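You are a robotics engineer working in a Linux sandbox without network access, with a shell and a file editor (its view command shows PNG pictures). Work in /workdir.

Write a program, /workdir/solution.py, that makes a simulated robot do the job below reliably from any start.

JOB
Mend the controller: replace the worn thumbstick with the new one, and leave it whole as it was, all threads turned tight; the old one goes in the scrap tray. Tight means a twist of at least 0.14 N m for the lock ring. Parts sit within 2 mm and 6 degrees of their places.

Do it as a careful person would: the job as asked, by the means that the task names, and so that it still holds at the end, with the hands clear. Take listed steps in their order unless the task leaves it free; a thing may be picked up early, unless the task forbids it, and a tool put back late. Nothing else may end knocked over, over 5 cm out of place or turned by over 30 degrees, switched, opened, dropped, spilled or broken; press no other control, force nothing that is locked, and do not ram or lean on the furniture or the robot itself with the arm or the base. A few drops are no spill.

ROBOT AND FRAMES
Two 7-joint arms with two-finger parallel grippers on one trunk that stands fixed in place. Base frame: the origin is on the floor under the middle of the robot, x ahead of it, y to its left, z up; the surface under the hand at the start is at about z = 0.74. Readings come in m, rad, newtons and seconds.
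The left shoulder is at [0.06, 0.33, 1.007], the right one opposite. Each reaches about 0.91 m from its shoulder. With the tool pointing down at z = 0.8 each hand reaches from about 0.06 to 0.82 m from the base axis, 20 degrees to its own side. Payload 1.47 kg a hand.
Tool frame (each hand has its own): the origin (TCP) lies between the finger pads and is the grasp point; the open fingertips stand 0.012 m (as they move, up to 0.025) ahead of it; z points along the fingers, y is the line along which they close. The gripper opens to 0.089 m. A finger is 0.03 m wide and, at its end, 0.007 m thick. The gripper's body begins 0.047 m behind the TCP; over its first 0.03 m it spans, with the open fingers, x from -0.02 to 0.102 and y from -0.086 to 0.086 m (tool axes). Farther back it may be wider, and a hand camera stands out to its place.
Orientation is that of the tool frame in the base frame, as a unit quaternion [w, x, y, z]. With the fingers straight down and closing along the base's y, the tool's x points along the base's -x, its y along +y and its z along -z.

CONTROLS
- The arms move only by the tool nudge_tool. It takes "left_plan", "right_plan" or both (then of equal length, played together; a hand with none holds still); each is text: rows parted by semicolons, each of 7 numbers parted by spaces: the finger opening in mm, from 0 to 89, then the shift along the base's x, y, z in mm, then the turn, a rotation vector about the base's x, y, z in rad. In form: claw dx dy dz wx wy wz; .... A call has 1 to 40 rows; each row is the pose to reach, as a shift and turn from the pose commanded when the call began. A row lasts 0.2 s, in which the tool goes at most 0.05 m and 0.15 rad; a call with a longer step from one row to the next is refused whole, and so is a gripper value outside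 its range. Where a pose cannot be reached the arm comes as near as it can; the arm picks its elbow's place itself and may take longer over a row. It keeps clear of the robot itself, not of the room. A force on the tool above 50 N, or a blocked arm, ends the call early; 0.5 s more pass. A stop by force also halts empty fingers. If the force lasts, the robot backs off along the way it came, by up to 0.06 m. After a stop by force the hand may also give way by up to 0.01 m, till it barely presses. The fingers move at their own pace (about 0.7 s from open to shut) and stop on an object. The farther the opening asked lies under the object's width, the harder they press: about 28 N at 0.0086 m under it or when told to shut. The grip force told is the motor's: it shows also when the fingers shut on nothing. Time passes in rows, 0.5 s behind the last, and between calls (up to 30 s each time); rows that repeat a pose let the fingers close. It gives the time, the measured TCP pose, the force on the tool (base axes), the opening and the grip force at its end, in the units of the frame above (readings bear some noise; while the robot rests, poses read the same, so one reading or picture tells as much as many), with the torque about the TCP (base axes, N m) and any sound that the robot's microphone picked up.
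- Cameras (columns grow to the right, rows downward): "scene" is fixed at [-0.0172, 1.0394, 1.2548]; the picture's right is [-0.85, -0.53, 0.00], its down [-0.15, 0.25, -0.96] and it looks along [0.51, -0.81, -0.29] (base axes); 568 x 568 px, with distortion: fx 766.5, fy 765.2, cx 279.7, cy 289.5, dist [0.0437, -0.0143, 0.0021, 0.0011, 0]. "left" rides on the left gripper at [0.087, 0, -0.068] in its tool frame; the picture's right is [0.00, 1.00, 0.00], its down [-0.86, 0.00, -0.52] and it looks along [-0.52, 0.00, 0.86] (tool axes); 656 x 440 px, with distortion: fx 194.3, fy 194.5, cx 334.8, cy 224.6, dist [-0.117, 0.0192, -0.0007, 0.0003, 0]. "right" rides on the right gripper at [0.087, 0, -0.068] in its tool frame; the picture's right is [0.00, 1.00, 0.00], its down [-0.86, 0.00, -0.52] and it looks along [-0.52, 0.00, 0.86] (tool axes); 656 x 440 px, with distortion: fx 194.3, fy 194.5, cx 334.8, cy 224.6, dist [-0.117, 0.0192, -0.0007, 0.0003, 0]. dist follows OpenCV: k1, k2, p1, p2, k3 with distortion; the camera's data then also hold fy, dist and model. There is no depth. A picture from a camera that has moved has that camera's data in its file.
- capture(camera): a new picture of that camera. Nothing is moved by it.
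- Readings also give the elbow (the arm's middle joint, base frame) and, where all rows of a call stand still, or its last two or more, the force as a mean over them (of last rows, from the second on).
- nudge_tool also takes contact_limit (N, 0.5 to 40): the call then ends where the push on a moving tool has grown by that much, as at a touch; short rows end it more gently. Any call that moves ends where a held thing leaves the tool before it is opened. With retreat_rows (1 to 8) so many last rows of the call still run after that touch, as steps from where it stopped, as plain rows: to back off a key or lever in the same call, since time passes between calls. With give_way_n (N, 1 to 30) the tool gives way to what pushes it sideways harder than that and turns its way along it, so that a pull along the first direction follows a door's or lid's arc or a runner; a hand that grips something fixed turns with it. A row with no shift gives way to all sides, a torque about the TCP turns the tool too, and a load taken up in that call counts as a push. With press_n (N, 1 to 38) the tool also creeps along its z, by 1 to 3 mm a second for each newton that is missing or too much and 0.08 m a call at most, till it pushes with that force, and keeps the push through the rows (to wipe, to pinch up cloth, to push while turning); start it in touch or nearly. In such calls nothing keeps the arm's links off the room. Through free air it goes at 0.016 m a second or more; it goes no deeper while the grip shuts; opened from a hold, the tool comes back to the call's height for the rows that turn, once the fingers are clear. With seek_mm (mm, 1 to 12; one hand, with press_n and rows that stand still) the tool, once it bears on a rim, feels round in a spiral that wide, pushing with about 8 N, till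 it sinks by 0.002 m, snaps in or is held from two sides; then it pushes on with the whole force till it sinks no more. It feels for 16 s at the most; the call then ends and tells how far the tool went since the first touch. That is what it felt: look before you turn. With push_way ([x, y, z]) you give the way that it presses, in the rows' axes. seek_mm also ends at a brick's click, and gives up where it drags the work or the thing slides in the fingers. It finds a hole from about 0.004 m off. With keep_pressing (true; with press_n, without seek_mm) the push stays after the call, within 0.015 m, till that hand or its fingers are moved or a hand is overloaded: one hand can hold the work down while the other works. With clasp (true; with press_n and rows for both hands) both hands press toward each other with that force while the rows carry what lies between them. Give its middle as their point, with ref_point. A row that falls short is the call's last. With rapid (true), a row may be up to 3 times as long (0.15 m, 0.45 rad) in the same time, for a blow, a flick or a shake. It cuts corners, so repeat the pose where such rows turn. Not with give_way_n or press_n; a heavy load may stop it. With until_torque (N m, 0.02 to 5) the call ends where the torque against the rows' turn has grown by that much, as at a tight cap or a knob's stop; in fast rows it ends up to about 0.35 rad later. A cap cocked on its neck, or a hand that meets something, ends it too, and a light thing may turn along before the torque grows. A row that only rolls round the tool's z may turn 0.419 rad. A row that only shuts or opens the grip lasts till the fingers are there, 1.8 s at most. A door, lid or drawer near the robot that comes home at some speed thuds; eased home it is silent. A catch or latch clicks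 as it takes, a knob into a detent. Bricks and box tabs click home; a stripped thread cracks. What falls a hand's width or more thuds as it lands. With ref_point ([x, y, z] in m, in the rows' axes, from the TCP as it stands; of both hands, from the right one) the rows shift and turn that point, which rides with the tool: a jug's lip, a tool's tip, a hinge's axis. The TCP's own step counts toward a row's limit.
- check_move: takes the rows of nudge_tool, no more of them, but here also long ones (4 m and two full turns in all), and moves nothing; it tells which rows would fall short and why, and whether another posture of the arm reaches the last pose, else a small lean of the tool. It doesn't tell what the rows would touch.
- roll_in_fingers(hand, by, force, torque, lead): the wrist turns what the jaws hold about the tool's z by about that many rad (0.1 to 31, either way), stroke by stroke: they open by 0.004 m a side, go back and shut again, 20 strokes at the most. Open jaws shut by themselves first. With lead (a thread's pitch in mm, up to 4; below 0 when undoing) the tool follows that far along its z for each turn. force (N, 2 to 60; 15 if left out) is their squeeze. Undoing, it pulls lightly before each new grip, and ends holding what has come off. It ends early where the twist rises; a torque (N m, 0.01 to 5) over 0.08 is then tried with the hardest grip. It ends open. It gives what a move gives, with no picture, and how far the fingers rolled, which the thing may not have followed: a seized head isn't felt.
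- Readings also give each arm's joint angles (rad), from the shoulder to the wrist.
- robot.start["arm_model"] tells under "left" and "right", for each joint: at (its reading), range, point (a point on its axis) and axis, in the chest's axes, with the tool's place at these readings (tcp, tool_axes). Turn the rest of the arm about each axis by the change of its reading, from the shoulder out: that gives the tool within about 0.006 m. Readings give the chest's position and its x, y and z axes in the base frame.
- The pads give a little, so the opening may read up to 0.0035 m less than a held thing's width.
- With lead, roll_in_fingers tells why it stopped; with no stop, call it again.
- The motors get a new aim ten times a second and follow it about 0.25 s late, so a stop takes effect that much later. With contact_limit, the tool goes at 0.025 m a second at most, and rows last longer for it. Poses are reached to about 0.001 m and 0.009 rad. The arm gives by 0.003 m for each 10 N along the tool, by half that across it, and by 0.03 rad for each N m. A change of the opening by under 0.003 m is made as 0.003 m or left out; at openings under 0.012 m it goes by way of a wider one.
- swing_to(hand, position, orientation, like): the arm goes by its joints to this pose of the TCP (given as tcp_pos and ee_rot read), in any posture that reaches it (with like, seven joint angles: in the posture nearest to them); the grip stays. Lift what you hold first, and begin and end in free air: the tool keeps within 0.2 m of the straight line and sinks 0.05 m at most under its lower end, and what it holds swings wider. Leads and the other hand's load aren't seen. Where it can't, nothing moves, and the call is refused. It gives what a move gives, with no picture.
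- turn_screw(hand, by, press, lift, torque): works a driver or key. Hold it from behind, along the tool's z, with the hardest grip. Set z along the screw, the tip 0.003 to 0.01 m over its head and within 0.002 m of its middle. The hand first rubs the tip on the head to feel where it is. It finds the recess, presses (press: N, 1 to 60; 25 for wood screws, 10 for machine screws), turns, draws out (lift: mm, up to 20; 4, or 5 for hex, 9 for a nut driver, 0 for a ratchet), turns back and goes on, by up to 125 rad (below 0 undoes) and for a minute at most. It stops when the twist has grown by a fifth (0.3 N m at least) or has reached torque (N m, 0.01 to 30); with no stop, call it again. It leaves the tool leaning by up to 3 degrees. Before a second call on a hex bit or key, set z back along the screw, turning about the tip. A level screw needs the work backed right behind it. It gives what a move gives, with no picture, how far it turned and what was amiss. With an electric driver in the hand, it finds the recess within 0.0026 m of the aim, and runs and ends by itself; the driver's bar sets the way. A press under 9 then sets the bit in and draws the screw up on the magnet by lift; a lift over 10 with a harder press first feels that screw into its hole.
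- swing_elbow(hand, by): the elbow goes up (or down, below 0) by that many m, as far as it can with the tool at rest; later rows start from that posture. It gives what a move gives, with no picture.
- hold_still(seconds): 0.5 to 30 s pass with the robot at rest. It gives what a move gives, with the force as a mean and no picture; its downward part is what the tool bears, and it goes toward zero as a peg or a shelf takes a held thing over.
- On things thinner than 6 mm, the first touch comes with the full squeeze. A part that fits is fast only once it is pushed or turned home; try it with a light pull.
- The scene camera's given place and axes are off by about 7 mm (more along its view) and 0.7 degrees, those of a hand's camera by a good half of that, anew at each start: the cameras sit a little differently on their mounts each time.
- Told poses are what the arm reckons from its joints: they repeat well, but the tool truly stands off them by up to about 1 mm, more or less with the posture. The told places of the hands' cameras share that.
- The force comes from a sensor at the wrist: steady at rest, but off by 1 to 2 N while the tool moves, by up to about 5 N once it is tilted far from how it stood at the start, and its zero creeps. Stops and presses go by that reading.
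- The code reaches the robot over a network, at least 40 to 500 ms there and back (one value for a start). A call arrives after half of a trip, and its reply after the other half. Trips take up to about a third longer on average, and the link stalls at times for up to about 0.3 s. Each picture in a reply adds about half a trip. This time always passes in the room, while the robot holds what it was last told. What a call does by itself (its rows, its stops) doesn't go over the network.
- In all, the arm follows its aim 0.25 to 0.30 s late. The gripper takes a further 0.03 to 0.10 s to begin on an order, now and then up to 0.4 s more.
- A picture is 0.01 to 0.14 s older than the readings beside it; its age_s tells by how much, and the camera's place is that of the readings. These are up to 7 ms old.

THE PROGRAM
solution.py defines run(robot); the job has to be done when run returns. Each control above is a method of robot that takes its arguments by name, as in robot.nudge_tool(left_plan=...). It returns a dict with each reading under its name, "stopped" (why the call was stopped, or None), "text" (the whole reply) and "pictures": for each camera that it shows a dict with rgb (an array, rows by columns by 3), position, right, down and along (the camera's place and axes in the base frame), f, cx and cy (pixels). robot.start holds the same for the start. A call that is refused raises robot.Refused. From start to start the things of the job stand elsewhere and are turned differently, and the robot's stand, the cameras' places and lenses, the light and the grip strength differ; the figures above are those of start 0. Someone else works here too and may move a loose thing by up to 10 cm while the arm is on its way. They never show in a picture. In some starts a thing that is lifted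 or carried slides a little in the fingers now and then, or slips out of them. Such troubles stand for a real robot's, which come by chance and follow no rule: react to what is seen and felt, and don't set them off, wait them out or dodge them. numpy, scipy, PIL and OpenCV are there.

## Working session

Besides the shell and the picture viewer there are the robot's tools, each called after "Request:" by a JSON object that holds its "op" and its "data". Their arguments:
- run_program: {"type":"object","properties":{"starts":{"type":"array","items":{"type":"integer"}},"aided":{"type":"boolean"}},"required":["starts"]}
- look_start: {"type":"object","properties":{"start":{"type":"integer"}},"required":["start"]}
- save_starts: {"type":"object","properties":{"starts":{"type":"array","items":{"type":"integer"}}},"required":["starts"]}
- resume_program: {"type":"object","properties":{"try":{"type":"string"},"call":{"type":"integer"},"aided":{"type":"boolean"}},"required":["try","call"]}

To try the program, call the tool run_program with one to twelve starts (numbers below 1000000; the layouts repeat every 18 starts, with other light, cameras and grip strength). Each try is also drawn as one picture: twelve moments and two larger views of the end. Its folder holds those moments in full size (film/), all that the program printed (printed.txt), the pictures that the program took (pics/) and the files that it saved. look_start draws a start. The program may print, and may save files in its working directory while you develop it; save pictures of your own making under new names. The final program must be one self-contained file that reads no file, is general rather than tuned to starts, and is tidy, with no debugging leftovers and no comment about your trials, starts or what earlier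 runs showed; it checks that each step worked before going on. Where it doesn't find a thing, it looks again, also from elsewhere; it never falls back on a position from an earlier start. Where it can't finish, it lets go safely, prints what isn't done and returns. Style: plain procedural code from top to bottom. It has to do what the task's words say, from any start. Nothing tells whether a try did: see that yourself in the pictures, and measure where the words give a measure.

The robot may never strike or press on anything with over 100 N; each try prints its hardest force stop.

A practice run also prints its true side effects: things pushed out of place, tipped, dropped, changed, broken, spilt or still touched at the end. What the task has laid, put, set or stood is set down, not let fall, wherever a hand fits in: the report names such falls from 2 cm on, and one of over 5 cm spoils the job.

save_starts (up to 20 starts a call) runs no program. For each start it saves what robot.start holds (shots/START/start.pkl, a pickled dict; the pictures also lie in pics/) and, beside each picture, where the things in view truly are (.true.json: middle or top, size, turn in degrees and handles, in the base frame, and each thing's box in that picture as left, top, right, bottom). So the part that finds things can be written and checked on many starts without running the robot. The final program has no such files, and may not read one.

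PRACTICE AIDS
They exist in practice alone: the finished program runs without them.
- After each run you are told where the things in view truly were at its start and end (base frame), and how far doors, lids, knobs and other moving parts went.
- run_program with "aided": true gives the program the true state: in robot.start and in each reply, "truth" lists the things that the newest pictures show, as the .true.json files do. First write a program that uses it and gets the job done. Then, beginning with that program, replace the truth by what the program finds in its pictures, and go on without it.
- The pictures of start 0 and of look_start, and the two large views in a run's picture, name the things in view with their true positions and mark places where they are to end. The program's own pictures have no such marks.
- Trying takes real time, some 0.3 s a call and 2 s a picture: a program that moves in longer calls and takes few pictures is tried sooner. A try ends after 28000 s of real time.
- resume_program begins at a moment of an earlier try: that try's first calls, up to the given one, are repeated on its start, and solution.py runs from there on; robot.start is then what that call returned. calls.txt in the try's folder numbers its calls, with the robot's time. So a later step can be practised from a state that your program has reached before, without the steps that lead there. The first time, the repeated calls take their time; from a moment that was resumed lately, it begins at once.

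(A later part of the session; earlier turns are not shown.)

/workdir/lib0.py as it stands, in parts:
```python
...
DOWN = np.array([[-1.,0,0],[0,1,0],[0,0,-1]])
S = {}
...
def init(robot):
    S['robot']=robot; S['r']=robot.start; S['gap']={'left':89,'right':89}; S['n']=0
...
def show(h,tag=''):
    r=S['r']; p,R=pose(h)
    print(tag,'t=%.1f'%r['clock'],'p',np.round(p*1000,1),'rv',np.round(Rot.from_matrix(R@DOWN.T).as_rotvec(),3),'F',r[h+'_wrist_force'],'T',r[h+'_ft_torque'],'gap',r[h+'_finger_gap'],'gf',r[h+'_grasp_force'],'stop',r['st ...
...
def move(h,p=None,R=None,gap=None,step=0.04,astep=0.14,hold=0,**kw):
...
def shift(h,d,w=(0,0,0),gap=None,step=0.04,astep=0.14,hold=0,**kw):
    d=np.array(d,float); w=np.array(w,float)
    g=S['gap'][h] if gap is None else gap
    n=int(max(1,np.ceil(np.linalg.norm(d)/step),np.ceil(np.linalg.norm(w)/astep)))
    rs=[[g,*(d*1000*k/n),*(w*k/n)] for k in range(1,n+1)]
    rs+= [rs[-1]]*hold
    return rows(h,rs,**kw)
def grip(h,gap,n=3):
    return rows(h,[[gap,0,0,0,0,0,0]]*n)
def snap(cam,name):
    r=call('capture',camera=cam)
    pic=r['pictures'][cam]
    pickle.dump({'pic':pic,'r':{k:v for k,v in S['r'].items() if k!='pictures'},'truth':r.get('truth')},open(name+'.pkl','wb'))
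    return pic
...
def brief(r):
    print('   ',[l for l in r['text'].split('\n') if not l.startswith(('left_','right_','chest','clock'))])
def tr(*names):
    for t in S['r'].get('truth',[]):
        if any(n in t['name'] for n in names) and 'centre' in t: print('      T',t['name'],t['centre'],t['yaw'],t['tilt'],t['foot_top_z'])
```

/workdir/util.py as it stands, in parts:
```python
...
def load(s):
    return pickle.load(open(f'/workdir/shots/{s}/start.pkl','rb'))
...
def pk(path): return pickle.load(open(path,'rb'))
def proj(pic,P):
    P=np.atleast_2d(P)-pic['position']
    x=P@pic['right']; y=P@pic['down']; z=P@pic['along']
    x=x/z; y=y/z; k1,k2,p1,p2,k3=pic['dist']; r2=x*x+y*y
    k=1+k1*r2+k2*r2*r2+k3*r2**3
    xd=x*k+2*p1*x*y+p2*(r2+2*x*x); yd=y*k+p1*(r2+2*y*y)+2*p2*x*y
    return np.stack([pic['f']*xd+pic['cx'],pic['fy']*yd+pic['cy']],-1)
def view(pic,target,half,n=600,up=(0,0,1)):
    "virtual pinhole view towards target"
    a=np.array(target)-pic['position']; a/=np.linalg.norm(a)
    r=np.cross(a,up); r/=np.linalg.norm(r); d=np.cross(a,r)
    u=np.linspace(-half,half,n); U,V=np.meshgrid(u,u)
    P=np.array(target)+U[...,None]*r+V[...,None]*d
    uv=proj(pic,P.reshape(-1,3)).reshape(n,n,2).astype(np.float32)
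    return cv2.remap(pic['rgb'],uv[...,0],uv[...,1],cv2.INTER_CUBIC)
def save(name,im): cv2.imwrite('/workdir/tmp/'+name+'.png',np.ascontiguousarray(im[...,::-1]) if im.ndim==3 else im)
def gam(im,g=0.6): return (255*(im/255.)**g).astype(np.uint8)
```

```bash
cd /workdir; ls . runs; cat runs/004_start9/calls.txt | tail -5; cat lib0.py solution.py | tail -30; python3 -c "
from util import *
D='runs/004_start9/'
ims=[view(pk(D+'g0.pkl')['pic'],[0.575,0.09,0.795],0.05,n=600),view(pk(D+'s0.pkl')['pic'],[0.575,0.09,0.795],0.06,n=600)]
save('b',gam(np.hstack(ims)))
"
```

```text
.:
lib0.py
pics
runs
shots
solution.py
start0
tmp
util.py

runs:
002_start9
003_start9
004_start9
22 20.4 s capture
23 44.0 s roll_in_fingers
24 77.3 s roll_in_fingers
25 77.4 s capture
26 77.5 s capture
    g=S['gap'][h] if gap is None else gap
    n=int(max(1,np.ceil(np.linalg.norm(d)/step),np.ceil(np.linalg.norm(w)/astep)))
    rs=[[g,*(d*1000*k/n),*(w*k/n)] for k in range(1,n+1)]
    rs+= [rs[-1]]*hold
    return rows(h,rs,**kw)
def grip(h,gap,n=3):
    return rows(h,[[gap,0,0,0,0,0,0]]*n)
def snap(cam,name):
    r=call('capture',camera=cam)
    pic=r['pictures'][cam]
    pickle.dump({'pic':pic,'r':{k:v for k,v in S['r'].items() if k!='pictures'},'truth':r.get('truth')},open(name+'.pkl','wb'))
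    return pic
def thing(name,r=None):
    r=r or S['robot'].start
    for t in r['truth']:
        if t['name']==name and 'centre' in t: return t
def brief(r):
    print('   ',[l for l in r['text'].split('\n') if not l.startswith(('left_','right_','chest','clock'))])
def tr(*names):
    for t in S['r'].get('truth',[]):
        if any(n in t['name'] for n in names) and 'centre' in t: print('      T',t['name'],t['centre'],t['yaw'],t['tilt'],t['foot_top_z'])
def run(robot):
    init(robot)
    c=np.array([0.575,0.09,0.8])
    h='left'
    for i in range(5):
        r=call('roll_in_fingers',hand=h,by=-6.28,lead=-2.0,force=20); brief(r); show(h)
        snap(h,'g%d'%i); snap('scene','s%d'%i); tr('ring','plate')
        if r['left_finger_gap']<0.057: break
    print(r['text'])
```

View /workdir/tmp/b.png

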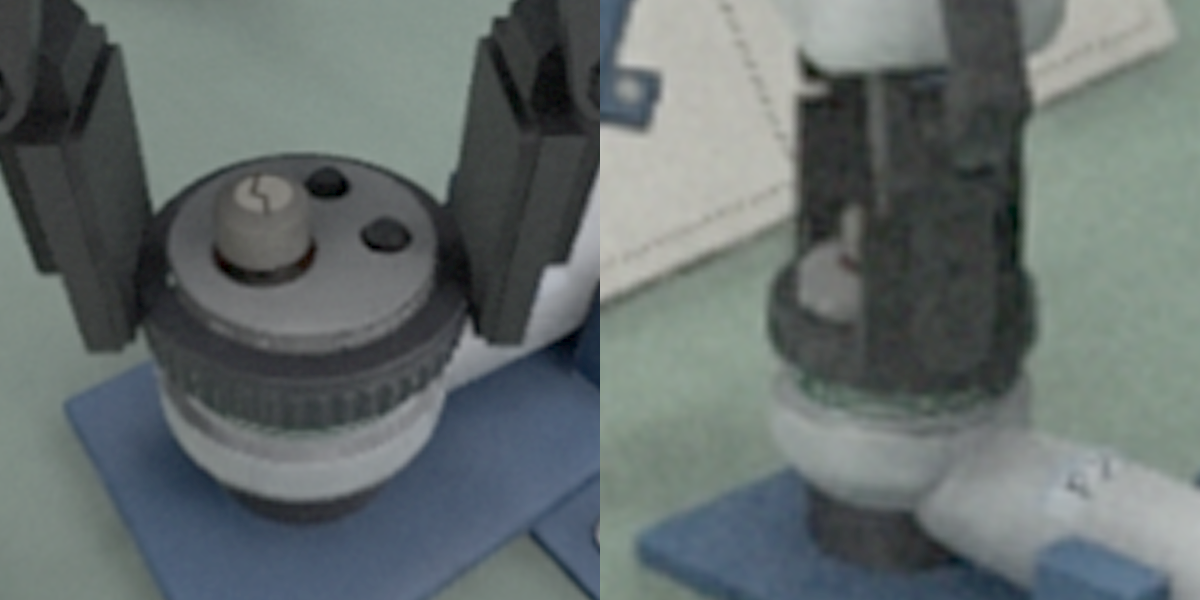

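```bash
cd /workdir; cat lib0.py > solution.py; cat >> solution.py <<'E'
def run(robot):
    init(robot)
    c=np.array([0.575,0.09,0.8])
    h='left'
    S['gap'][h]=40
    shift(h,[0,0,0.05],step=0.01); show(h); snap(h,'r0'); tr('ring')
    shift(h,[0,0,0],[0,0,-4.13],astep=0.4); show(h)
    a=np.array([0.575,0.21,0.8]); b=np.array([0.575,-0.02,0.8]); d=np.array([0.5,-0.01,0.8])
    move(h,a+[0,0,0.06],DOWN); move(h,a+[0,0,-0.025],DOWN); show(h)
    shift(h,[0,0,-0.02],step=0.002,contact_limit=4); show(h); snap(h,'r1'); tr('ring')
    grip(h,66); show(h)
    shift(h,[0,0,0.1]); snap(h,'r2'); tr('ring')
    move(h,c+[0,0,0.07],DOWN,gap=56); snap(h,'p0')
    move(h,c+[0,0,0.02],DOWN); show(h); snap(h,'p1'); snap('scene','sp1')
    grip(h,30); show(h); snap(h,'p2')
    shift(h,[0,0,0.04],step=0.005); show(h); snap(h,'p3'); tr('plate','collar')
    move(h,b+[0,0,0.06],DOWN); move(h,b+[0,0,-0.02],DOWN); show(h)
    shift(h,[0,0,-0.02],step=0.002,contact_limit=4); show(h); snap(h,'p4'); tr('plate')
    grip(h,56); show(h)
    shift(h,[0,0,0.1]); snap(h,'p5'); tr('plate')
    move(h,c+[0.01,0,0.07],DOWN,gap=36); snap(h,'k0')
    move(h,c+[0.06,0,0.07],DOWN); move(h,c+[0.06,0,0.01],DOWN); snap(h,'k1');snap('scene','sk1'); move(h,c+[0.06,0,0.07],DOWN); 
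    move(h,c+[0.01,0,0.07],DOWN)
    move(h,c+[0.01,0,0.03],DOWN); show(h); snap(h,'k2')
E
```

```text
(no output)
```

Request:
{"op": "resume_program", "data": {"try": "004_start9", "call": 24, "aided": true}}

```text
start 9: the program ran to its end; ended at 111 s after 36 calls; force stops 0; side effects: none; picture: runs/005_start9/film.png
truly, at the start (base frame, m): new thumbstick middle [0.53, 0.227, 0.756], turned 86.0 degrees; face plate middle [0.575, 0.09, 0.798], turned -90.0 degrees; lock ring middle [0.575, 0.09, 0.788], turned -90.0 degrees; worn thumbstick middle [0.582, 0.09, 0.8], turned -90.0 degrees; scrap tray top [0.473, -0.205, 0.744], turned 138.0 degrees; scrap tray middle [0.473, -0.205, 0.753], turned 138.0 degrees; leaflet middle [0.812, 0.031, 0.873], turned -85.0 degrees
truly, at the end (base frame, m): new thumbstick middle [0.438, 0.238, 0.756], turned 91.0 degrees; dust collar middle [0.582, 0.09, 0.799], turned -90.0 degrees; face plate middle [0.576, -0.021, 0.749], turned -90.0 degrees; lock ring middle [0.575, 0.21, 0.746], turned 33.0 degrees; worn thumbstick middle [0.582, 0.09, 0.8], turned -90.0 degrees; scrap tray top [0.473, -0.205, 0.744], turned 138.0 degrees; leaflet middle [0.812, 0.031, 0.873], turned -85.0 degrees; scrap tray middle [0.473, -0.205, 0.753], turned 138.0 degrees
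 t=78.9 p [574.7  90.7 864.4] rv [ 2.00e-03  1.70e-02 -2.15e+00] F [0.0, -0.5, -1.1] T [0.08, -0.01, 0.0] gap 0.0532 gf 27.6 stop None q7 1.295
      T lock ring [0.575, 0.09, 0.846] -90.0 0 [0.841, 0.852]
 t=82.0 p [575.4  90.6 864.5] rv [-0.008  0.006  0.008] F [0.1, -0.4, -0.9] T [0.07, 0.02, 0.0] gap 0.0532 gf 27.4 stop None q7 -2.613
 t=84.4 p [575.7 210.5 774.8] rv [ 0.004 -0.002  0.   ] F [-0.4, -0.4, -0.9] T [0.06, -0.07, 0.0] gap 0.0532 gf 28.0 stop None q7 -2.813
 t=86.6 p [575.6 210.1 764.2] rv [ 0.004 -0.002  0.   ] F [-0.3, -0.4, -0.3] T [0.04, -0.03, 0.0] gap 0.0532 gf 27.3 stop stopped in row 8 (left hand): the force on the tool changed by as much as was asked; the commanded pose now lies on the row's line, as far along as the tool got q7 -2.806
      T lock ring [0.575, 0.21, 0.746] 33.0 1 [0.74, 0.752]
 t=88.0 p [575.6 210.1 764.2] rv [ 0.004 -0.002 -0.002] F [-0.2, -0.5, -0.7] T [0.07, -0.04, 0.0] gap 0.0656 gf 0.0 stop None q7 -2.808
      T lock ring [0.575, 0.21, 0.746] 33.0 0 [0.74, 0.752]
 t=91.8 p [574.6  89.7 820.2] rv [-0.004  0.002  0.   ] F [0.1, -0.3, -0.3] T [0.04, 0.01, -0.01] gap 0.056 gf 0.0 stop None q7 -2.588
 t=93.4 p [574.2  90.  819.8] rv [-0.004  0.002  0.   ] F [-0.2, -0.3, -0.2] T [0.07, -0.05, -0.01] gap 0.042 gf 28.1 stop None q7 -2.588
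 t=95.7 p [574.9  89.3 860.4] rv [-0.004  0.002  0.   ] F [-0.4, 0.0, -1.5] T [-0.01, -0.07, -0.01] gap 0.042 gf 28.0 stop None q7 -2.602
      T dust collar [0.582, 0.09, 0.799] -90.0 0 [0.795, 0.803]
      T face plate [0.576, 0.089, 0.838] -90.0 0 [0.829, 0.847]
 t=98.1 p [574.5 -21.1 780.7] rv [-0.002 -0.002  0.002] F [-0.3, -0.6, -0.2] T [0.08, -0.06, 0.0] gap 0.042 gf 28.6 stop None q7 -2.405
 t=100.2 p [575.1 -20.8 770.7] rv [-0.002  0.     0.002] F [0.1, -0.5, -0.5] T [0.05, -0.01, 0.0] gap 0.042 gf 27.6 stop stopped in row 8 (left hand): the force on the tool changed by as much as was asked; the commanded pose now lies on the row's line, as far along as the tool got q7 -2.403
      T face plate [0.576, -0.021, 0.749] -90.0 0 [0.74, 0.757]
 t=101.7 p [575.1 -20.8 770.8] rv [-0.002  0.     0.002] F [0.1, -0.4, -0.8] T [0.06, 0.01, 0.01] gap 0.056 gf 0.0 stop None q7 -2.403
      T face plate [0.576, -0.021, 0.749] -90.0 0 [0.74, 0.757]
 t=111.3 p [585.2  89.8 830.7] rv [-0.002 -0.002  0.004] F [0.1, -0.7, -1.1] T [0.11, 0.01, 0.0] gap 0.036 gf 0.0 stop None q7 -2.592
```

```bash
cd /workdir; tail -36 runs/005_start9/calls.txt | tr '\n' ';'; python3 -c "
from util import *
D='runs/005_start9/'
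C=[0.575,0.09,0.795]
V=lambda n,c,h,up=(0,0,1): view(pk(D+n+'.pkl')['pic'],c,h,n=500,up=up)
ims=[V('p0',C,0.04),V('p2',C,0.04),V('p3',[0.575,0.09,0.815],0.05),V('k1',C,0.04),V('k2',C,0.04),V('sk1',C,0.04),V('r0',[0.575,0.09,0.846],0.04),V('r2',[0.575,0.21,0.746],0.04),V('p5',[0.576,-0.021,0.749],0.04)]
save('b',gam(np.vstack([np.hstack(ims[i:i+3]) for i in (0,3,6)])))
"
```

```text
25 78.9 s nudge_tool;26 79.0 s capture;27 82.0 s nudge_tool;28 83.2 s nudge_tool;29 84.4 s nudge_tool;30 86.6 s nudge_tool;31 86.6 s capture;32 88.0 s nudge_tool;33 89.2 s nudge_tool;34 89.3 s capture;35 90.7 s nudge_tool;36 90.8 s capture;37 91.8 s nudge_tool;38 91.9 s capture;39 92.0 s capture;40 93.4 s nudge_tool;41 93.4 s capture;42 95.7 s nudge_tool;43 95.8 s capture;44 97.1 s nudge_tool;45 98.1 s nudge_tool;46 100.2 s nudge_tool;47 100.3 s capture;48 101.7 s nudge_tool;49 102.9 s nudge_tool;50 103.0 s capture;51 105.0 s nudge_tool;52 105.0 s capture;53 106.9 s nudge_tool;54 108.0 s nudge_tool;55 108.2 s capture;56 108.3 s capture;57 109.4 s nudge_tool;58 110.4 s nudge_tool;59 111.3 s nudge_tool;60 111.4 s capture;
```

View /workdir/tmp/b.png

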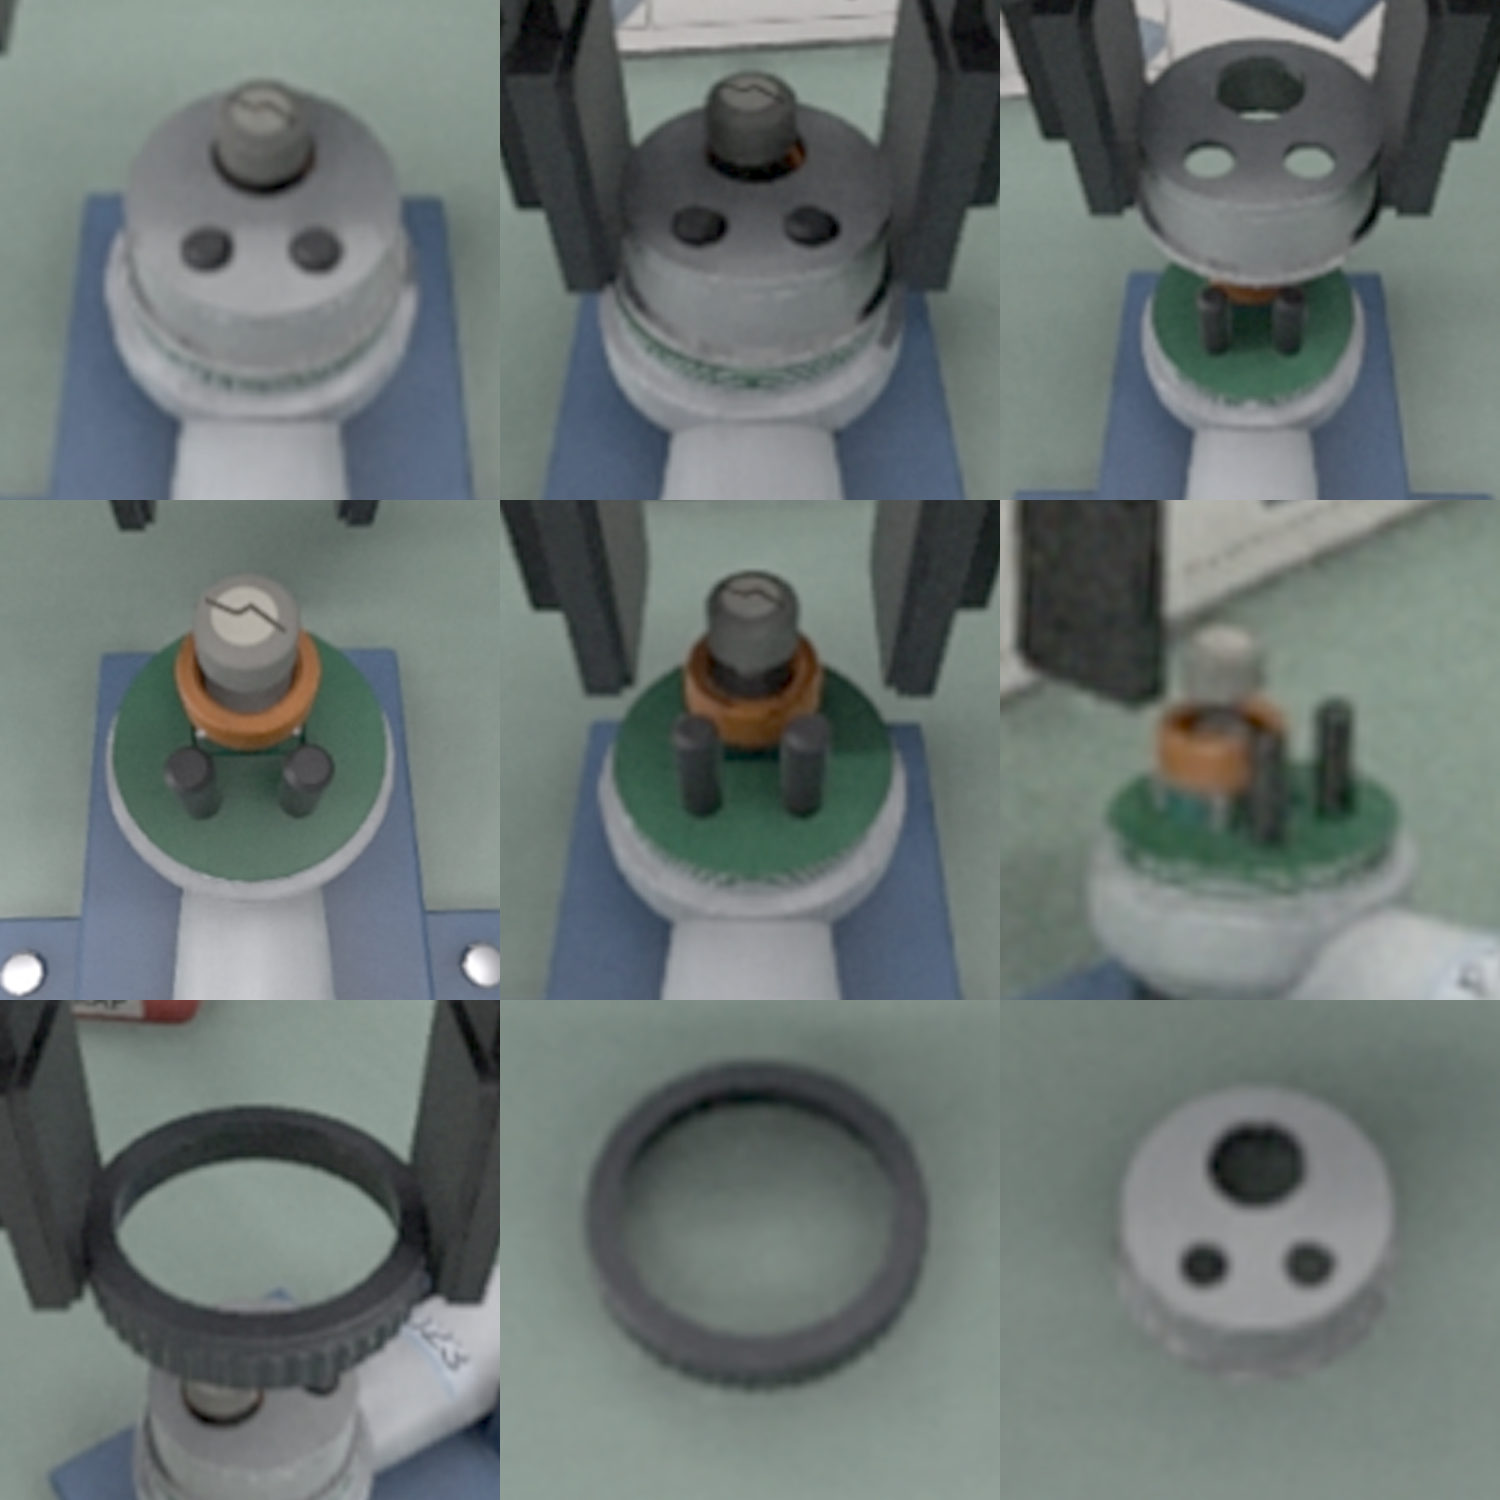

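```bash
cd /workdir; cat lib0.py > solution.py; cat >> solution.py <<'E'
def run(robot):
    init(robot)
    c=np.array([0.575,0.09,0.8])
    h='left'
    S['gap'][h]=36
    move(h,c+[0.011,0,0.022],DOWN,contact_limit=4); show(h); snap(h,'k0')
    grip(h,19); show(h); snap(h,'k1'); tr('collar')
    shift(h,[0,0,0.04],step=0.005); show(h); snap(h,'k2'); tr('collar')
    d=np.array([0.5,-0.01,0.8])
    move(h,d+[0,0,0.06],DOWN); move(h,d+[0,0,-0.02],DOWN); show(h)
    shift(h,[0,0,-0.02],step=0.002,contact_limit=3); show(h); snap(h,'k3'); tr('collar')
    grip(h,36); show(h)
    shift(h,[0,0,0.1]); snap(h,'k4'); tr('collar')
    move(h,c+[0.04,0,0.07],DOWN,gap=60); move(h,c+[0.04,0,0.01],DOWN); snap(h,'w0'); snap('scene','sw0')
    move(h,c+[0.04,0,0.07],DOWN,gap=30)
    move(h,c+[0.012,0,0.07],DOWN,gap=30)
    move(h,c+[0.012,0,0.025],DOWN,gap=30)
    move(h,c+[0.012,0,0.005],DOWN,step=0.002,contact_limit=3); show(h); snap(h,'w1')
    shift(h,[0,0,0.0015]); show(h)
    grip(h,0); show(h); snap(h,'w2')
    for i in range(8):
        r=shift(h,[0,0,0.002]); show(h); brief(r); tr('worn')
    shift(h,[0,0,0.04]); show(h); snap(h,'w3'); snap('scene','sw3'); tr('worn')
    move(h,c+[0.06,0,0.07],DOWN); move(h,c+[0.07,0,0.0],DOWN); snap(h,'w4'); 
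    move(h,c+[0.09,0,0.01],DOWN); snap(h,'w5'); 
    move(h,c+[0.06,0,0.07],DOWN)
E
```

```text
(no output)
```

Request:
{"op": "resume_program", "data": {"try": "005_start9", "call": 59, "aided": true}}

```text
start 9: the program ran to its end; ended at 149 s after 42 calls; force stops 0; side effects: service worn is still touched; picture: runs/006_start9/film.png
truly, at the start (base frame, m): new thumbstick middle [0.53, 0.227, 0.756], turned 86.0 degrees; face plate middle [0.575, 0.09, 0.798], turned -90.0 degrees; lock ring middle [0.575, 0.09, 0.788], turned -90.0 degrees; worn thumbstick middle [0.582, 0.09, 0.8], turned -90.0 degrees; scrap tray top [0.473, -0.205, 0.744], turned 138.0 degrees; scrap tray middle [0.473, -0.205, 0.753], turned 138.0 degrees; leaflet middle [0.812, 0.031, 0.873], turned -85.0 degrees
truly, at the end (base frame, m): new thumbstick middle [0.438, 0.238, 0.756], turned 91.0 degrees; dust collar middle [0.496, -0.011, 0.744], turned -90.0 degrees; face plate middle [0.576, -0.021, 0.749], turned -90.0 degrees; lock ring middle [0.575, 0.21, 0.746], turned 33.0 degrees; worn thumbstick middle [0.63, 0.09, 0.857], turned -90.0 degrees; scrap tray top [0.473, -0.205, 0.744], turned 138.0 degrees; leaflet middle [0.812, 0.031, 0.873], turned -85.0 degrees; scrap tray middle [0.473, -0.205, 0.753], turned 138.0 degrees
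 0.    0.004] F [-0.5, -0.3, -0.9] T [0.12, -0.06, 0.0] gap 0.0172 gf 27.8 stop None q7 -2.581
 t=136.7 p [587.3  90.  816.3] rv [0.006 0.    0.004] F [-0.3, -0.5, -1.1] T [0.12, -0.04, 0.01] gap 0.0172 gf 28.0 stop None q7 -2.583
    ["left joints allow a turn about the tool's z of: [0.873, -6.283]"]
      T worn thumbstick [0.582, 0.09, 0.803] -90.0 0 [0.786, 0.819]
 t=137.6 p [587.4  90.  818.8] rv [0.006 0.    0.004] F [0.0, -0.9, -0.9] T [0.15, -0.01, 0.0] gap 0.0172 gf 28.4 stop None q7 -2.583
    ["left joints allow a turn about the tool's z of: [0.873, -6.283]"]
      T worn thumbstick [0.582, 0.09, 0.805] -90.0 0 [0.789, 0.822]
 t=138.4 p [587.4  89.9 820.7] rv [0.006 0.    0.004] F [-0.2, 0.2, -0.8] T [-0.03, -0.03, 0.0] gap 0.0172 gf 27.3 stop None q7 -2.585
    ["left joints allow a turn about the tool's z of: [0.873, -6.283]"]
      T worn thumbstick [0.582, 0.089, 0.807] -90.0 0 [0.791, 0.824]
 t=139.2 p [587.1  89.8 822.7] rv [0.006 0.    0.004] F [-0.4, -0.3, -1.2] T [0.05, -0.07, 0.0] gap 0.0172 gf 28.5 stop None q7 -2.585
    ["left joints allow a turn about the tool's z of: [0.873, -6.283]"]
      T worn thumbstick [0.582, 0.089, 0.809] -90.0 0 [0.793, 0.826]
 t=140.0 p [587.1  90.  824.8] rv [0.006 0.    0.004] F [-0.2, -0.3, -1.2] T [0.05, -0.04, -0.01] gap 0.0172 gf 28.1 stop None q7 -2.587
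    ["left joints allow a turn about the tool's z of: [0.873, -6.283]"]
      T worn thumbstick [0.582, 0.09, 0.811] -90.0 0 [0.795, 0.828]
 t=140.8 p [587.1  90.  826.9] rv [0.006 0.    0.004] F [-0.2, -0.8, -1.1] T [0.13, -0.03, 0.0] gap 0.0172 gf 28.1 stop None q7 -2.587
    ["left joints allow a turn about the tool's z of: [0.873, -6.283]"]
      T worn thumbstick [0.582, 0.09, 0.813] -90.0 0 [0.797, 0.83]
 t=141.6 p [587.1  90.  829. ] rv [0.006 0.    0.004] F [-0.2, -0.2, -1.1] T [0.04, -0.03, 0.0] gap 0.0172 gf 27.6 stop None q7 -2.587
    ["left joints allow a turn about the tool's z of: [0.873, -6.283]"]
      T worn thumbstick [0.582, 0.09, 0.815] -90.0 0 [0.799, 0.832]
 t=143.2 p [587.2  89.9 829.8] rv [0.006 0.    0.004] F [-0.4, -0.3, -1.0] T [0.05, -0.07, -0.01] gap 0.0168 gf 27.9 stop None q7 -2.587
    ["left joints allow a turn about the tool's z of: [0.873, -6.283]"]
      T worn thumbstick [0.582, 0.09, 0.816] -90.0 0 [0.8, 0.833]
 t=144.0 p [586.3  91.  869.2] rv [0.002 0.    0.006] F [0.4, 0.0, -0.8] T [0.01, 0.05, 0.01] gap 0.0168 gf 28.1 stop None q7 -2.606
      T worn thumbstick [0.581, 0.091, 0.856] -90.0 0 [0.839, 0.872]
```

```bash
cd /workdir; tail -42 runs/006_start9/calls.txt | tr '\n' ';'; head -20 runs/006_start9/printed.txt | cut -c1-200; python3 -c "
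from util import *
D='runs/006_start9/'
C=[0.575,0.09,0.795]
V=lambda n,c,h,up=(0,0,1): view(pk(D+n+'.pkl')['pic'],c,h,n=500,up=up)
ims=[V('k1',C,0.04),V('k2',[0.582,0.09,0.83],0.04),V('k4',[0.496,-0.011,0.744],0.03),V('w0',C,0.035),V('w2',C,0.04),V('w3',[0.582,0.09,0.85],0.03),V('sw3',[0.582,0.09,0.82],0.06),V('w4',[0.578,0.09,0.786],0.03,(1,0,0)),V('w5',[0.578,0.09,0.786],0.03,(1,0,0))]
save('b',gam(np.vstack([np.hstack(ims[i:i+3]) for i in (0,3,6)])))
"
```

```text
60 112.3 s nudge_tool;61 112.3 s capture;62 113.8 s nudge_tool;63 113.8 s capture;64 116.9 s nudge_tool;65 116.9 s capture;66 118.5 s nudge_tool;67 120.3 s nudge_tool;68 122.7 s nudge_tool;69 122.8 s capture;70 124.2 s nudge_tool;71 125.4 s nudge_tool;72 125.4 s capture;73 127.0 s nudge_tool;74 128.1 s nudge_tool;75 128.2 s capture;76 128.3 s capture;77 129.3 s nudge_tool;78 130.2 s nudge_tool;79 131.2 s nudge_tool;80 133.5 s nudge_tool;81 133.6 s capture;82 134.4 s nudge_tool;83 135.8 s nudge_tool;84 135.8 s capture;85 136.7 s nudge_tool;86 137.6 s nudge_tool;87 138.4 s nudge_tool;88 139.2 s nudge_tool;89 140.0 s nudge_tool;90 140.8 s nudge_tool;91 141.6 s nudge_tool;92 143.2 s nudge_tool;93 144.0 s nudge_tool;94 144.1 s capture;95 144.2 s capture;96 145.3 s nudge_tool;97 146.5 s nudge_tool;98 146.6 s capture;99 147.5 s nudge_tool;100 147.6 s capture;101 148.8 s nudge_tool; t=112.3 p [586.6  89.5 822. ] rv [0.006 0.002 0.004] F [-0.3, -0.5, -0.7] T [0.08, -0.05, 0.0] gap 0.036 gf 0.1 stop None q7 -2.585
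 t=113.8 p [586.5  89.5 821.8] rv [0.006 0.002 0.004] F [-0.2, -0.6, -0.8] T [0.09, -0.03, 0.0] gap 0.0216 gf 17.7 stop None q7 -2.585
      T dust collar [0.582, 0.089, 0.799] -90.0 0 [0.795, 0.803]
 t=116.9 p [586.1  89.8 861.8] rv [0.006 0.002 0.004] F [0.0, -0.1, -1.1] T [0.02, -0.01, 0.01] gap 0.0216 gf 17.7 stop None q7 -2.599
      T dust collar [0.582, 0.089, 0.839] -90.0 0 [0.835, 0.843]
 t=120.3 p [500.  -10.  781.4] rv [ 0.004 -0.002 -0.004] F [-0.3, -0.4, -1.1] T [0.06, -0.06, 0.0] gap 0.0216 gf 18.2 stop None q7 -2.325
 t=122.7 p [500.4 -10.3 767. ] rv [ 0.006 -0.002 -0.004] F [-0.1, -0.3, -1.0] T [0.05, -0.02, 0.01] gap 0.0216 gf 18.0 stop stopped in row 9 (left hand): the force on the tool changed by as much as wa
      T dust collar [0.496, -0.011, 0.744] -90.0 0 [0.74, 0.748]
 t=124.2 p [500.4 -10.3 767. ] rv [ 0.006 -0.002 -0.004] F [-0.1, -0.3, -1.1] T [0.05, -0.01, 0.01] gap 0.0356 gf 0.0 stop None q7 -2.314
      T dust collar [0.496, -0.011, 0.744] -90.0 0 [0.74, 0.748]
 t=133.5 p [587.3  89.9 813.2] rv [ 0.    -0.004  0.004] F [0.1, 0.1, -0.5] T [0.03, 0.07, 0.01] gap 0.0296 gf 0.1 stop stopped in row 9 (left hand): the force on the tool changed by as much as was as
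 t=134.4 p [587.1  90.  814.2] rv [ 0.    -0.004  0.004] F [-0.1, -0.2, -0.9] T [0.03, -0.03, 0.0] gap 0.0296 gf 0.0 stop None q7 -2.587
 t=135.8 p [587.1  90.  814.1] rv [0.006 0.    0.004] F [-0.5, -0.3, -0.9] T [0.12, -0.06, 0.0] gap 0.0172 gf 27.8 stop None q7 -2.581
 t=136.7 p [587.3  90.  816.3] rv [0.006 0.    0.004] F [-0.3, -0.5, -1.1] T [0.12, -0.04, 0.01] gap 0.0172 gf 28.0 stop None q7 -2.583
    ["left joints allow a turn about the tool's z of: [0.873, -6.283]"]
      T worn thumbstick [0.582, 0.09, 0.803] -90.0 0 [0.786, 0.819]
 t=137.6 p [587.4  90.  818.8] rv [0.006 0.    0.004] F [0.0, -0.9, -0.9] T [0.15, -0.01, 0.0] gap 0.0172 gf 28.4 stop None q7 -2.583
    ["left joints allow a turn about the tool's z of: [0.873, -6.283]"]
      T worn thumbstick [0.582, 0.09, 0.805] -90.0 0 [0.789, 0.822]
 t=138.4 p [587.4  89.9 820.7] rv [0.006 0.    0.004] F [-0.2, 0.2, -0.8] T [-0.03, -0.03, 0.0] gap 0.0172 gf 27.3 stop None q7 -2.585
```

View /workdir/tmp/b.png

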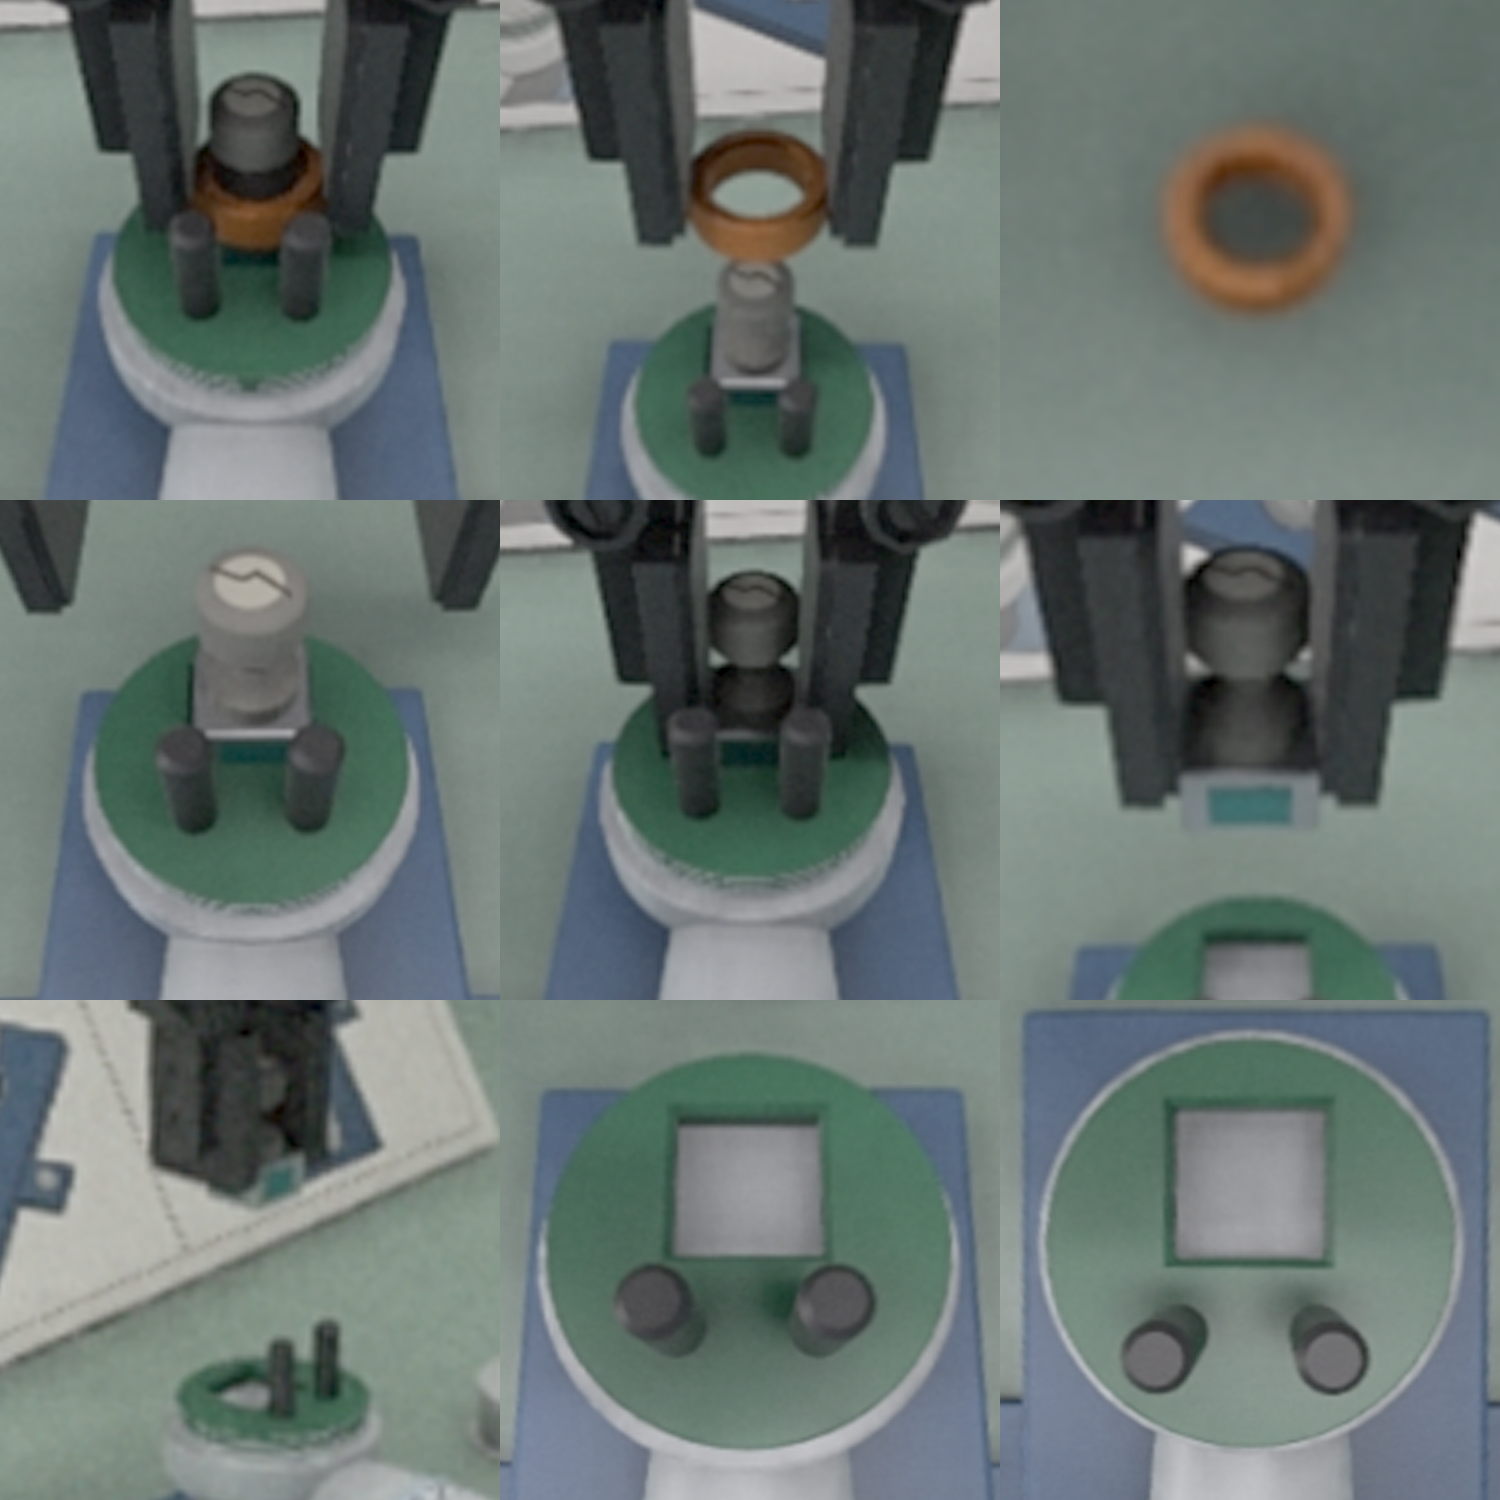

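```bash
cd /workdir; cat >> util.py <<'E'
def ortho(pic,x0,x1,y0,y1,z,res):
    "top view: x up, y left"
    xs=np.arange(x1,x0,-res); ys=np.arange(y1,y0,-res)
    Y,X=np.meshgrid(ys,xs)
    P=np.stack([X,Y,np.full_like(X,z)],-1)
    uv=proj(pic,P.reshape(-1,3)).reshape(*X.shape,2).astype(np.float32)
    return cv2.remap(pic['rgb'],uv[...,0],uv[...,1],cv2.INTER_CUBIC)
E
python3 -c "
from util import *
ims=[]
for s in range(18):
    d=load(s); im=ortho(d['pictures']['right'],0.1,1.15,-0.75,0.45,0.74,0.003).copy()
    for y in (-0.6,-0.5,-0.4,0): cv2.line(im,(int((0.45-y)/0.003),0),(int((0.45-y)/0.003),20),(255,255,0),1)
    cv2.circle(im,(int((0.45-0.33)/0.003),int((1.15-0.06)/0.003)),int(0.72/0.003),(255,0,255),1)
    cv2.putText(im,str(s),(5,40),0,0.8,(255,255,255),2)
    ims.append(im)
ims+= [ims[0]*0]*2
save('a',gam(np.vstack([np.hstack(ims[i:i+5]) for i in range(0,20,5)]),0.8))
for s in range(18):
    d=load(s); p=d['pictures']['left']; print(s,p['rgb'].shape,p['f'],p['cx'],p['cy'],p['dist'],np.round(p['position']-d['left_tcp_pos'],4),p['along'],d['left_joint angles'],d['right_joint angles'],d['right_elbow'],d['chest position'])
"
```

```text
0 (440, 656, 3) 194.3 334.8 224.6 [-0.117   0.0192 -0.0007  0.0003  0.    ] [-0.0869  0.      0.0671] [ 5.165e-01  3.000e-04 -8.563e-01] [-1.468, -0.51, 1.162, 1.939, 0.468, 1.438, 2.717] [0.623, -0.176, 0.068, 1.977, 0.01, 1.339, -2.454] [0.0581, -0.3271, 1.3051] [0.0, 0.0, 1.0069]
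1 (440, 656, 3) 194.3 334.8 224.6 [-0.117   0.0192 -0.0007  0.0003  0.    ] [-0.0865 -0.0007  0.067 ] [ 0.5154  0.0049 -0.857 ] [0.862, -0.564, -0.482, 2.244, -0.255, 1.415, -2.651] [0.836, -0.356, -0.202, 1.986, -0.07, 1.504, -2.491] [0.0321, -0.3771, 1.2998] [-0.0001, -0.0001, 1.007]
2 (440, 656, 3) 194.3 334.8 224.6 [-0.117   0.0192 -0.0007  0.0003  0.    ] [-0.0864  0.0003  0.0671] [ 5.169e-01  8.000e-04 -8.561e-01] [0.682, -0.274, -0.241, 1.993, -0.065, 1.414, -2.681] [0.995, -0.342, -0.511, 2.033, -0.166, 1.41, -2.606] [0.0519, -0.3901, 1.2982] [0.0, 0.0, 1.007]
3 (440, 656, 3) 194.3 334.8 224.6 [-0.117   0.0192 -0.0007  0.0003  0.    ] [-0.0867 -0.0001  0.0674] [ 5.181e-01  6.000e-04 -8.553e-01] [1.145, -0.377, -0.644, 2.126, -0.23, 1.328, -2.552] [0.609, -0.113, -0.094, 1.95, -0.01, 1.304, -2.621] [0.0779, -0.3229, 1.304] [0.0, -0.0002, 1.0072]
4 (440, 656, 3) 194.3 334.8 224.6 [-0.117   0.0192 -0.0007  0.0003  0.    ] [-0.0869 -0.0001  0.0668] [ 5.205e-01 -7.000e-04 -8.538e-01] [1.466, -0.738, -0.784, 2.049, -0.501, 1.651, -2.356] [0.4, 0.019, 0.082, 1.847, -0.002, 1.276, -2.658] [0.1122, -0.3029, 1.2989] [0.0001, -0.0001, 1.0071]
5 (440, 656, 3) 194.3 334.8 224.6 [-0.117   0.0192 -0.0007  0.0003  0.    ] [-0.0864  0.0002  0.0676] [ 0.515   0.0019 -0.8572] [0.876, -0.279, -0.204, 2.019, -0.058, 1.4, -2.454] [1.403, -0.562, -0.82, 2.119, -0.405, 1.442, -2.419] [0.077, -0.4601, 1.274] [0.0, -0.0001, 1.007]
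6 (440, 656, 3) 194.3 334.8 224.6 [-0.117   0.0192 -0.0007  0.0003  0.    ] [-0.0865  0.0004  0.0671] [ 0.5185 -0.0011 -0.8551] [1.007, -0.604, -0.372, 2.121, -0.208, 1.593, -2.452] [1.429, -0.463, -0.831, 2.03, -0.339, 1.443, -2.443] [0.0849, -0.4339, 1.2851] [0.0001, 0.0001, 1.0068]
7 (440, 656, 3) 194.3 334.8 224.6 [-0.117   0.0192 -0.0007  0.0003  0.    ] [-0.0865 -0.0004  0.0674] [ 0.5157  0.0011 -0.8567] [1.119, -0.649, -0.442, 2.126, -0.262, 1.618, -2.396] [0.963, -0.222, -0.463, 2.044, -0.101, 1.299, -2.602] [0.069, -0.359, 1.303] [0.0001, 0.0001, 1.007]
8 (440, 656, 3) 194.3 334.8 224.6 [-0.117   0.0192 -0.0007  0.0003  0.    ] [-0.087  -0.0003  0.0673] [ 5.171e-01  5.000e-04 -8.559e-01] [0.922, -0.36, -0.271, 2.093, -0.096, 1.398, -2.457] [1.049, -0.375, -0.368, 2.026, -0.133, 1.468, -2.424] [0.046, -0.393, 1.2979] [-0.0002, 0.0, 1.0071]
9 (440, 656, 3) 194.3 334.8 224.6 [-0.117   0.0192 -0.0007  0.0003  0.    ] [-0.0864 -0.0001  0.0672] [ 5.167e-01 -7.000e-04 -8.562e-01] [0.787, -0.536, -0.403, 2.066, -0.201, 1.574, -2.709] [0.815, -0.154, -0.311, 2.053, -0.049, 1.236, -2.618] [0.075, -0.3381, 1.3042] [0.0, 0.0001, 1.007]
10 (440, 656, 3) 194.3 334.8 224.6 [-0.117   0.0192 -0.0007  0.0003  0.    ] [-0.0865  0.0002  0.0673] [ 5.184e-01 -2.000e-04 -8.551e-01] [1.066, -0.527, -0.405, 2.089, -0.199, 1.543, -2.424] [1.121, -0.51, -0.442, 2.096, -0.211, 1.515, -2.4] [0.0361, -0.431, 1.2858] [-0.0001, 0.0001, 1.007]
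11 (440, 656, 3) 194.3 334.8 224.6 [-0.117   0.0192 -0.0007  0.0003  0.    ] [-0.0867  0.0003  0.0673] [ 5.172e-01  1.000e-04 -8.559e-01] [0.695, -0.476, -0.33, 2.114, -0.15, 1.484, -2.73] [0.792, -0.145, -0.279, 1.965, -0.042, 1.316, -2.616] [0.076, -0.3351, 1.3041] [0.0, -0.0, 1.007]
12 (440, 656, 3) 194.3 334.8 224.6 [-0.117   0.0192 -0.0007  0.0003  0.    ] [-0.0863  0.      0.0673] [ 0.5174  0.002  -0.8557] [0.977, -0.583, -0.543, 2.173, -0.29, 1.487, -2.606] [0.998, -0.262, -0.51, 2.101, -0.133, 1.272, -2.599] [0.065, -0.3698, 1.3019] [0.0001, 0.0, 1.007]
13 (440, 656, 3) 194.3 334.8 224.6 [-0.117   0.0192 -0.0007  0.0003  0.    ] [-0.0866 -0.0001  0.0674] [ 5.184e-01  2.000e-04 -8.551e-01] [0.667, -0.323, -0.271, 2.236, -0.091, 1.22, -2.702] [1.026, -0.415, -0.36, 2.046, -0.143, 1.489, -2.436] [0.038, -0.4019, 1.295] [-0.0, 0.0, 1.007]
14 (440, 656, 3) 194.3 334.8 224.6 [-0.117   0.0192 -0.0007  0.0003  0.    ] [-0.0869  0.      0.0674] [ 0.5167 -0.0011 -0.8562] [0.691, -0.267, -0.248, 2.093, -0.068, 1.309, -2.676] [1.112, -0.552, -0.431, 2.07, -0.222, 1.581, -2.407] [0.0299, -0.441, 1.2809] [0.0001, -0.0001, 1.007]
15 (440, 656, 3) 194.3 334.8 224.6 [-0.117   0.0192 -0.0007  0.0003  0.    ] [-0.0867  0.0002  0.0675] [ 0.5174 -0.001  -0.8558] [0.698, -0.229, -0.236, 2.037, -0.054, 1.328, -2.662] [1.002, -0.452, -0.349, 2.058, -0.15, 1.513, -2.447] [0.03, -0.4099, 1.2922] [-0.0001, 0.0001, 1.0069]
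16 (440, 656, 3) 194.3 334.8 224.6 [-0.117   0.0192 -0.0007  0.0003  0.    ] [-0.0864  0.      0.0674] [ 5.158e-01  4.000e-04 -8.567e-01] [1.005, -0.48, -0.534, 2.028, -0.237, 1.538, -2.609] [0.951, -0.19, -0.445, 2.051, -0.086, 1.264, -2.602] [0.0733, -0.3499, 1.3041] [0.0, 0.0002, 1.007]
17 (440, 656, 3) 194.3 334.8 224.6 [-0.117   0.0192 -0.0007  0.0003  0.    ] [-0.0869  0.0002  0.0674] [ 5.168e-01  6.000e-04 -8.561e-01] [1.058, -0.398, -0.377, 1.991, -0.143, 1.522, -2.426] [1.396, -0.569, -0.812, 2.114, -0.407, 1.456, -2.419] [0.075, -0.4623, 1.273] [-0.0001, 0.0002, 1.007]
```

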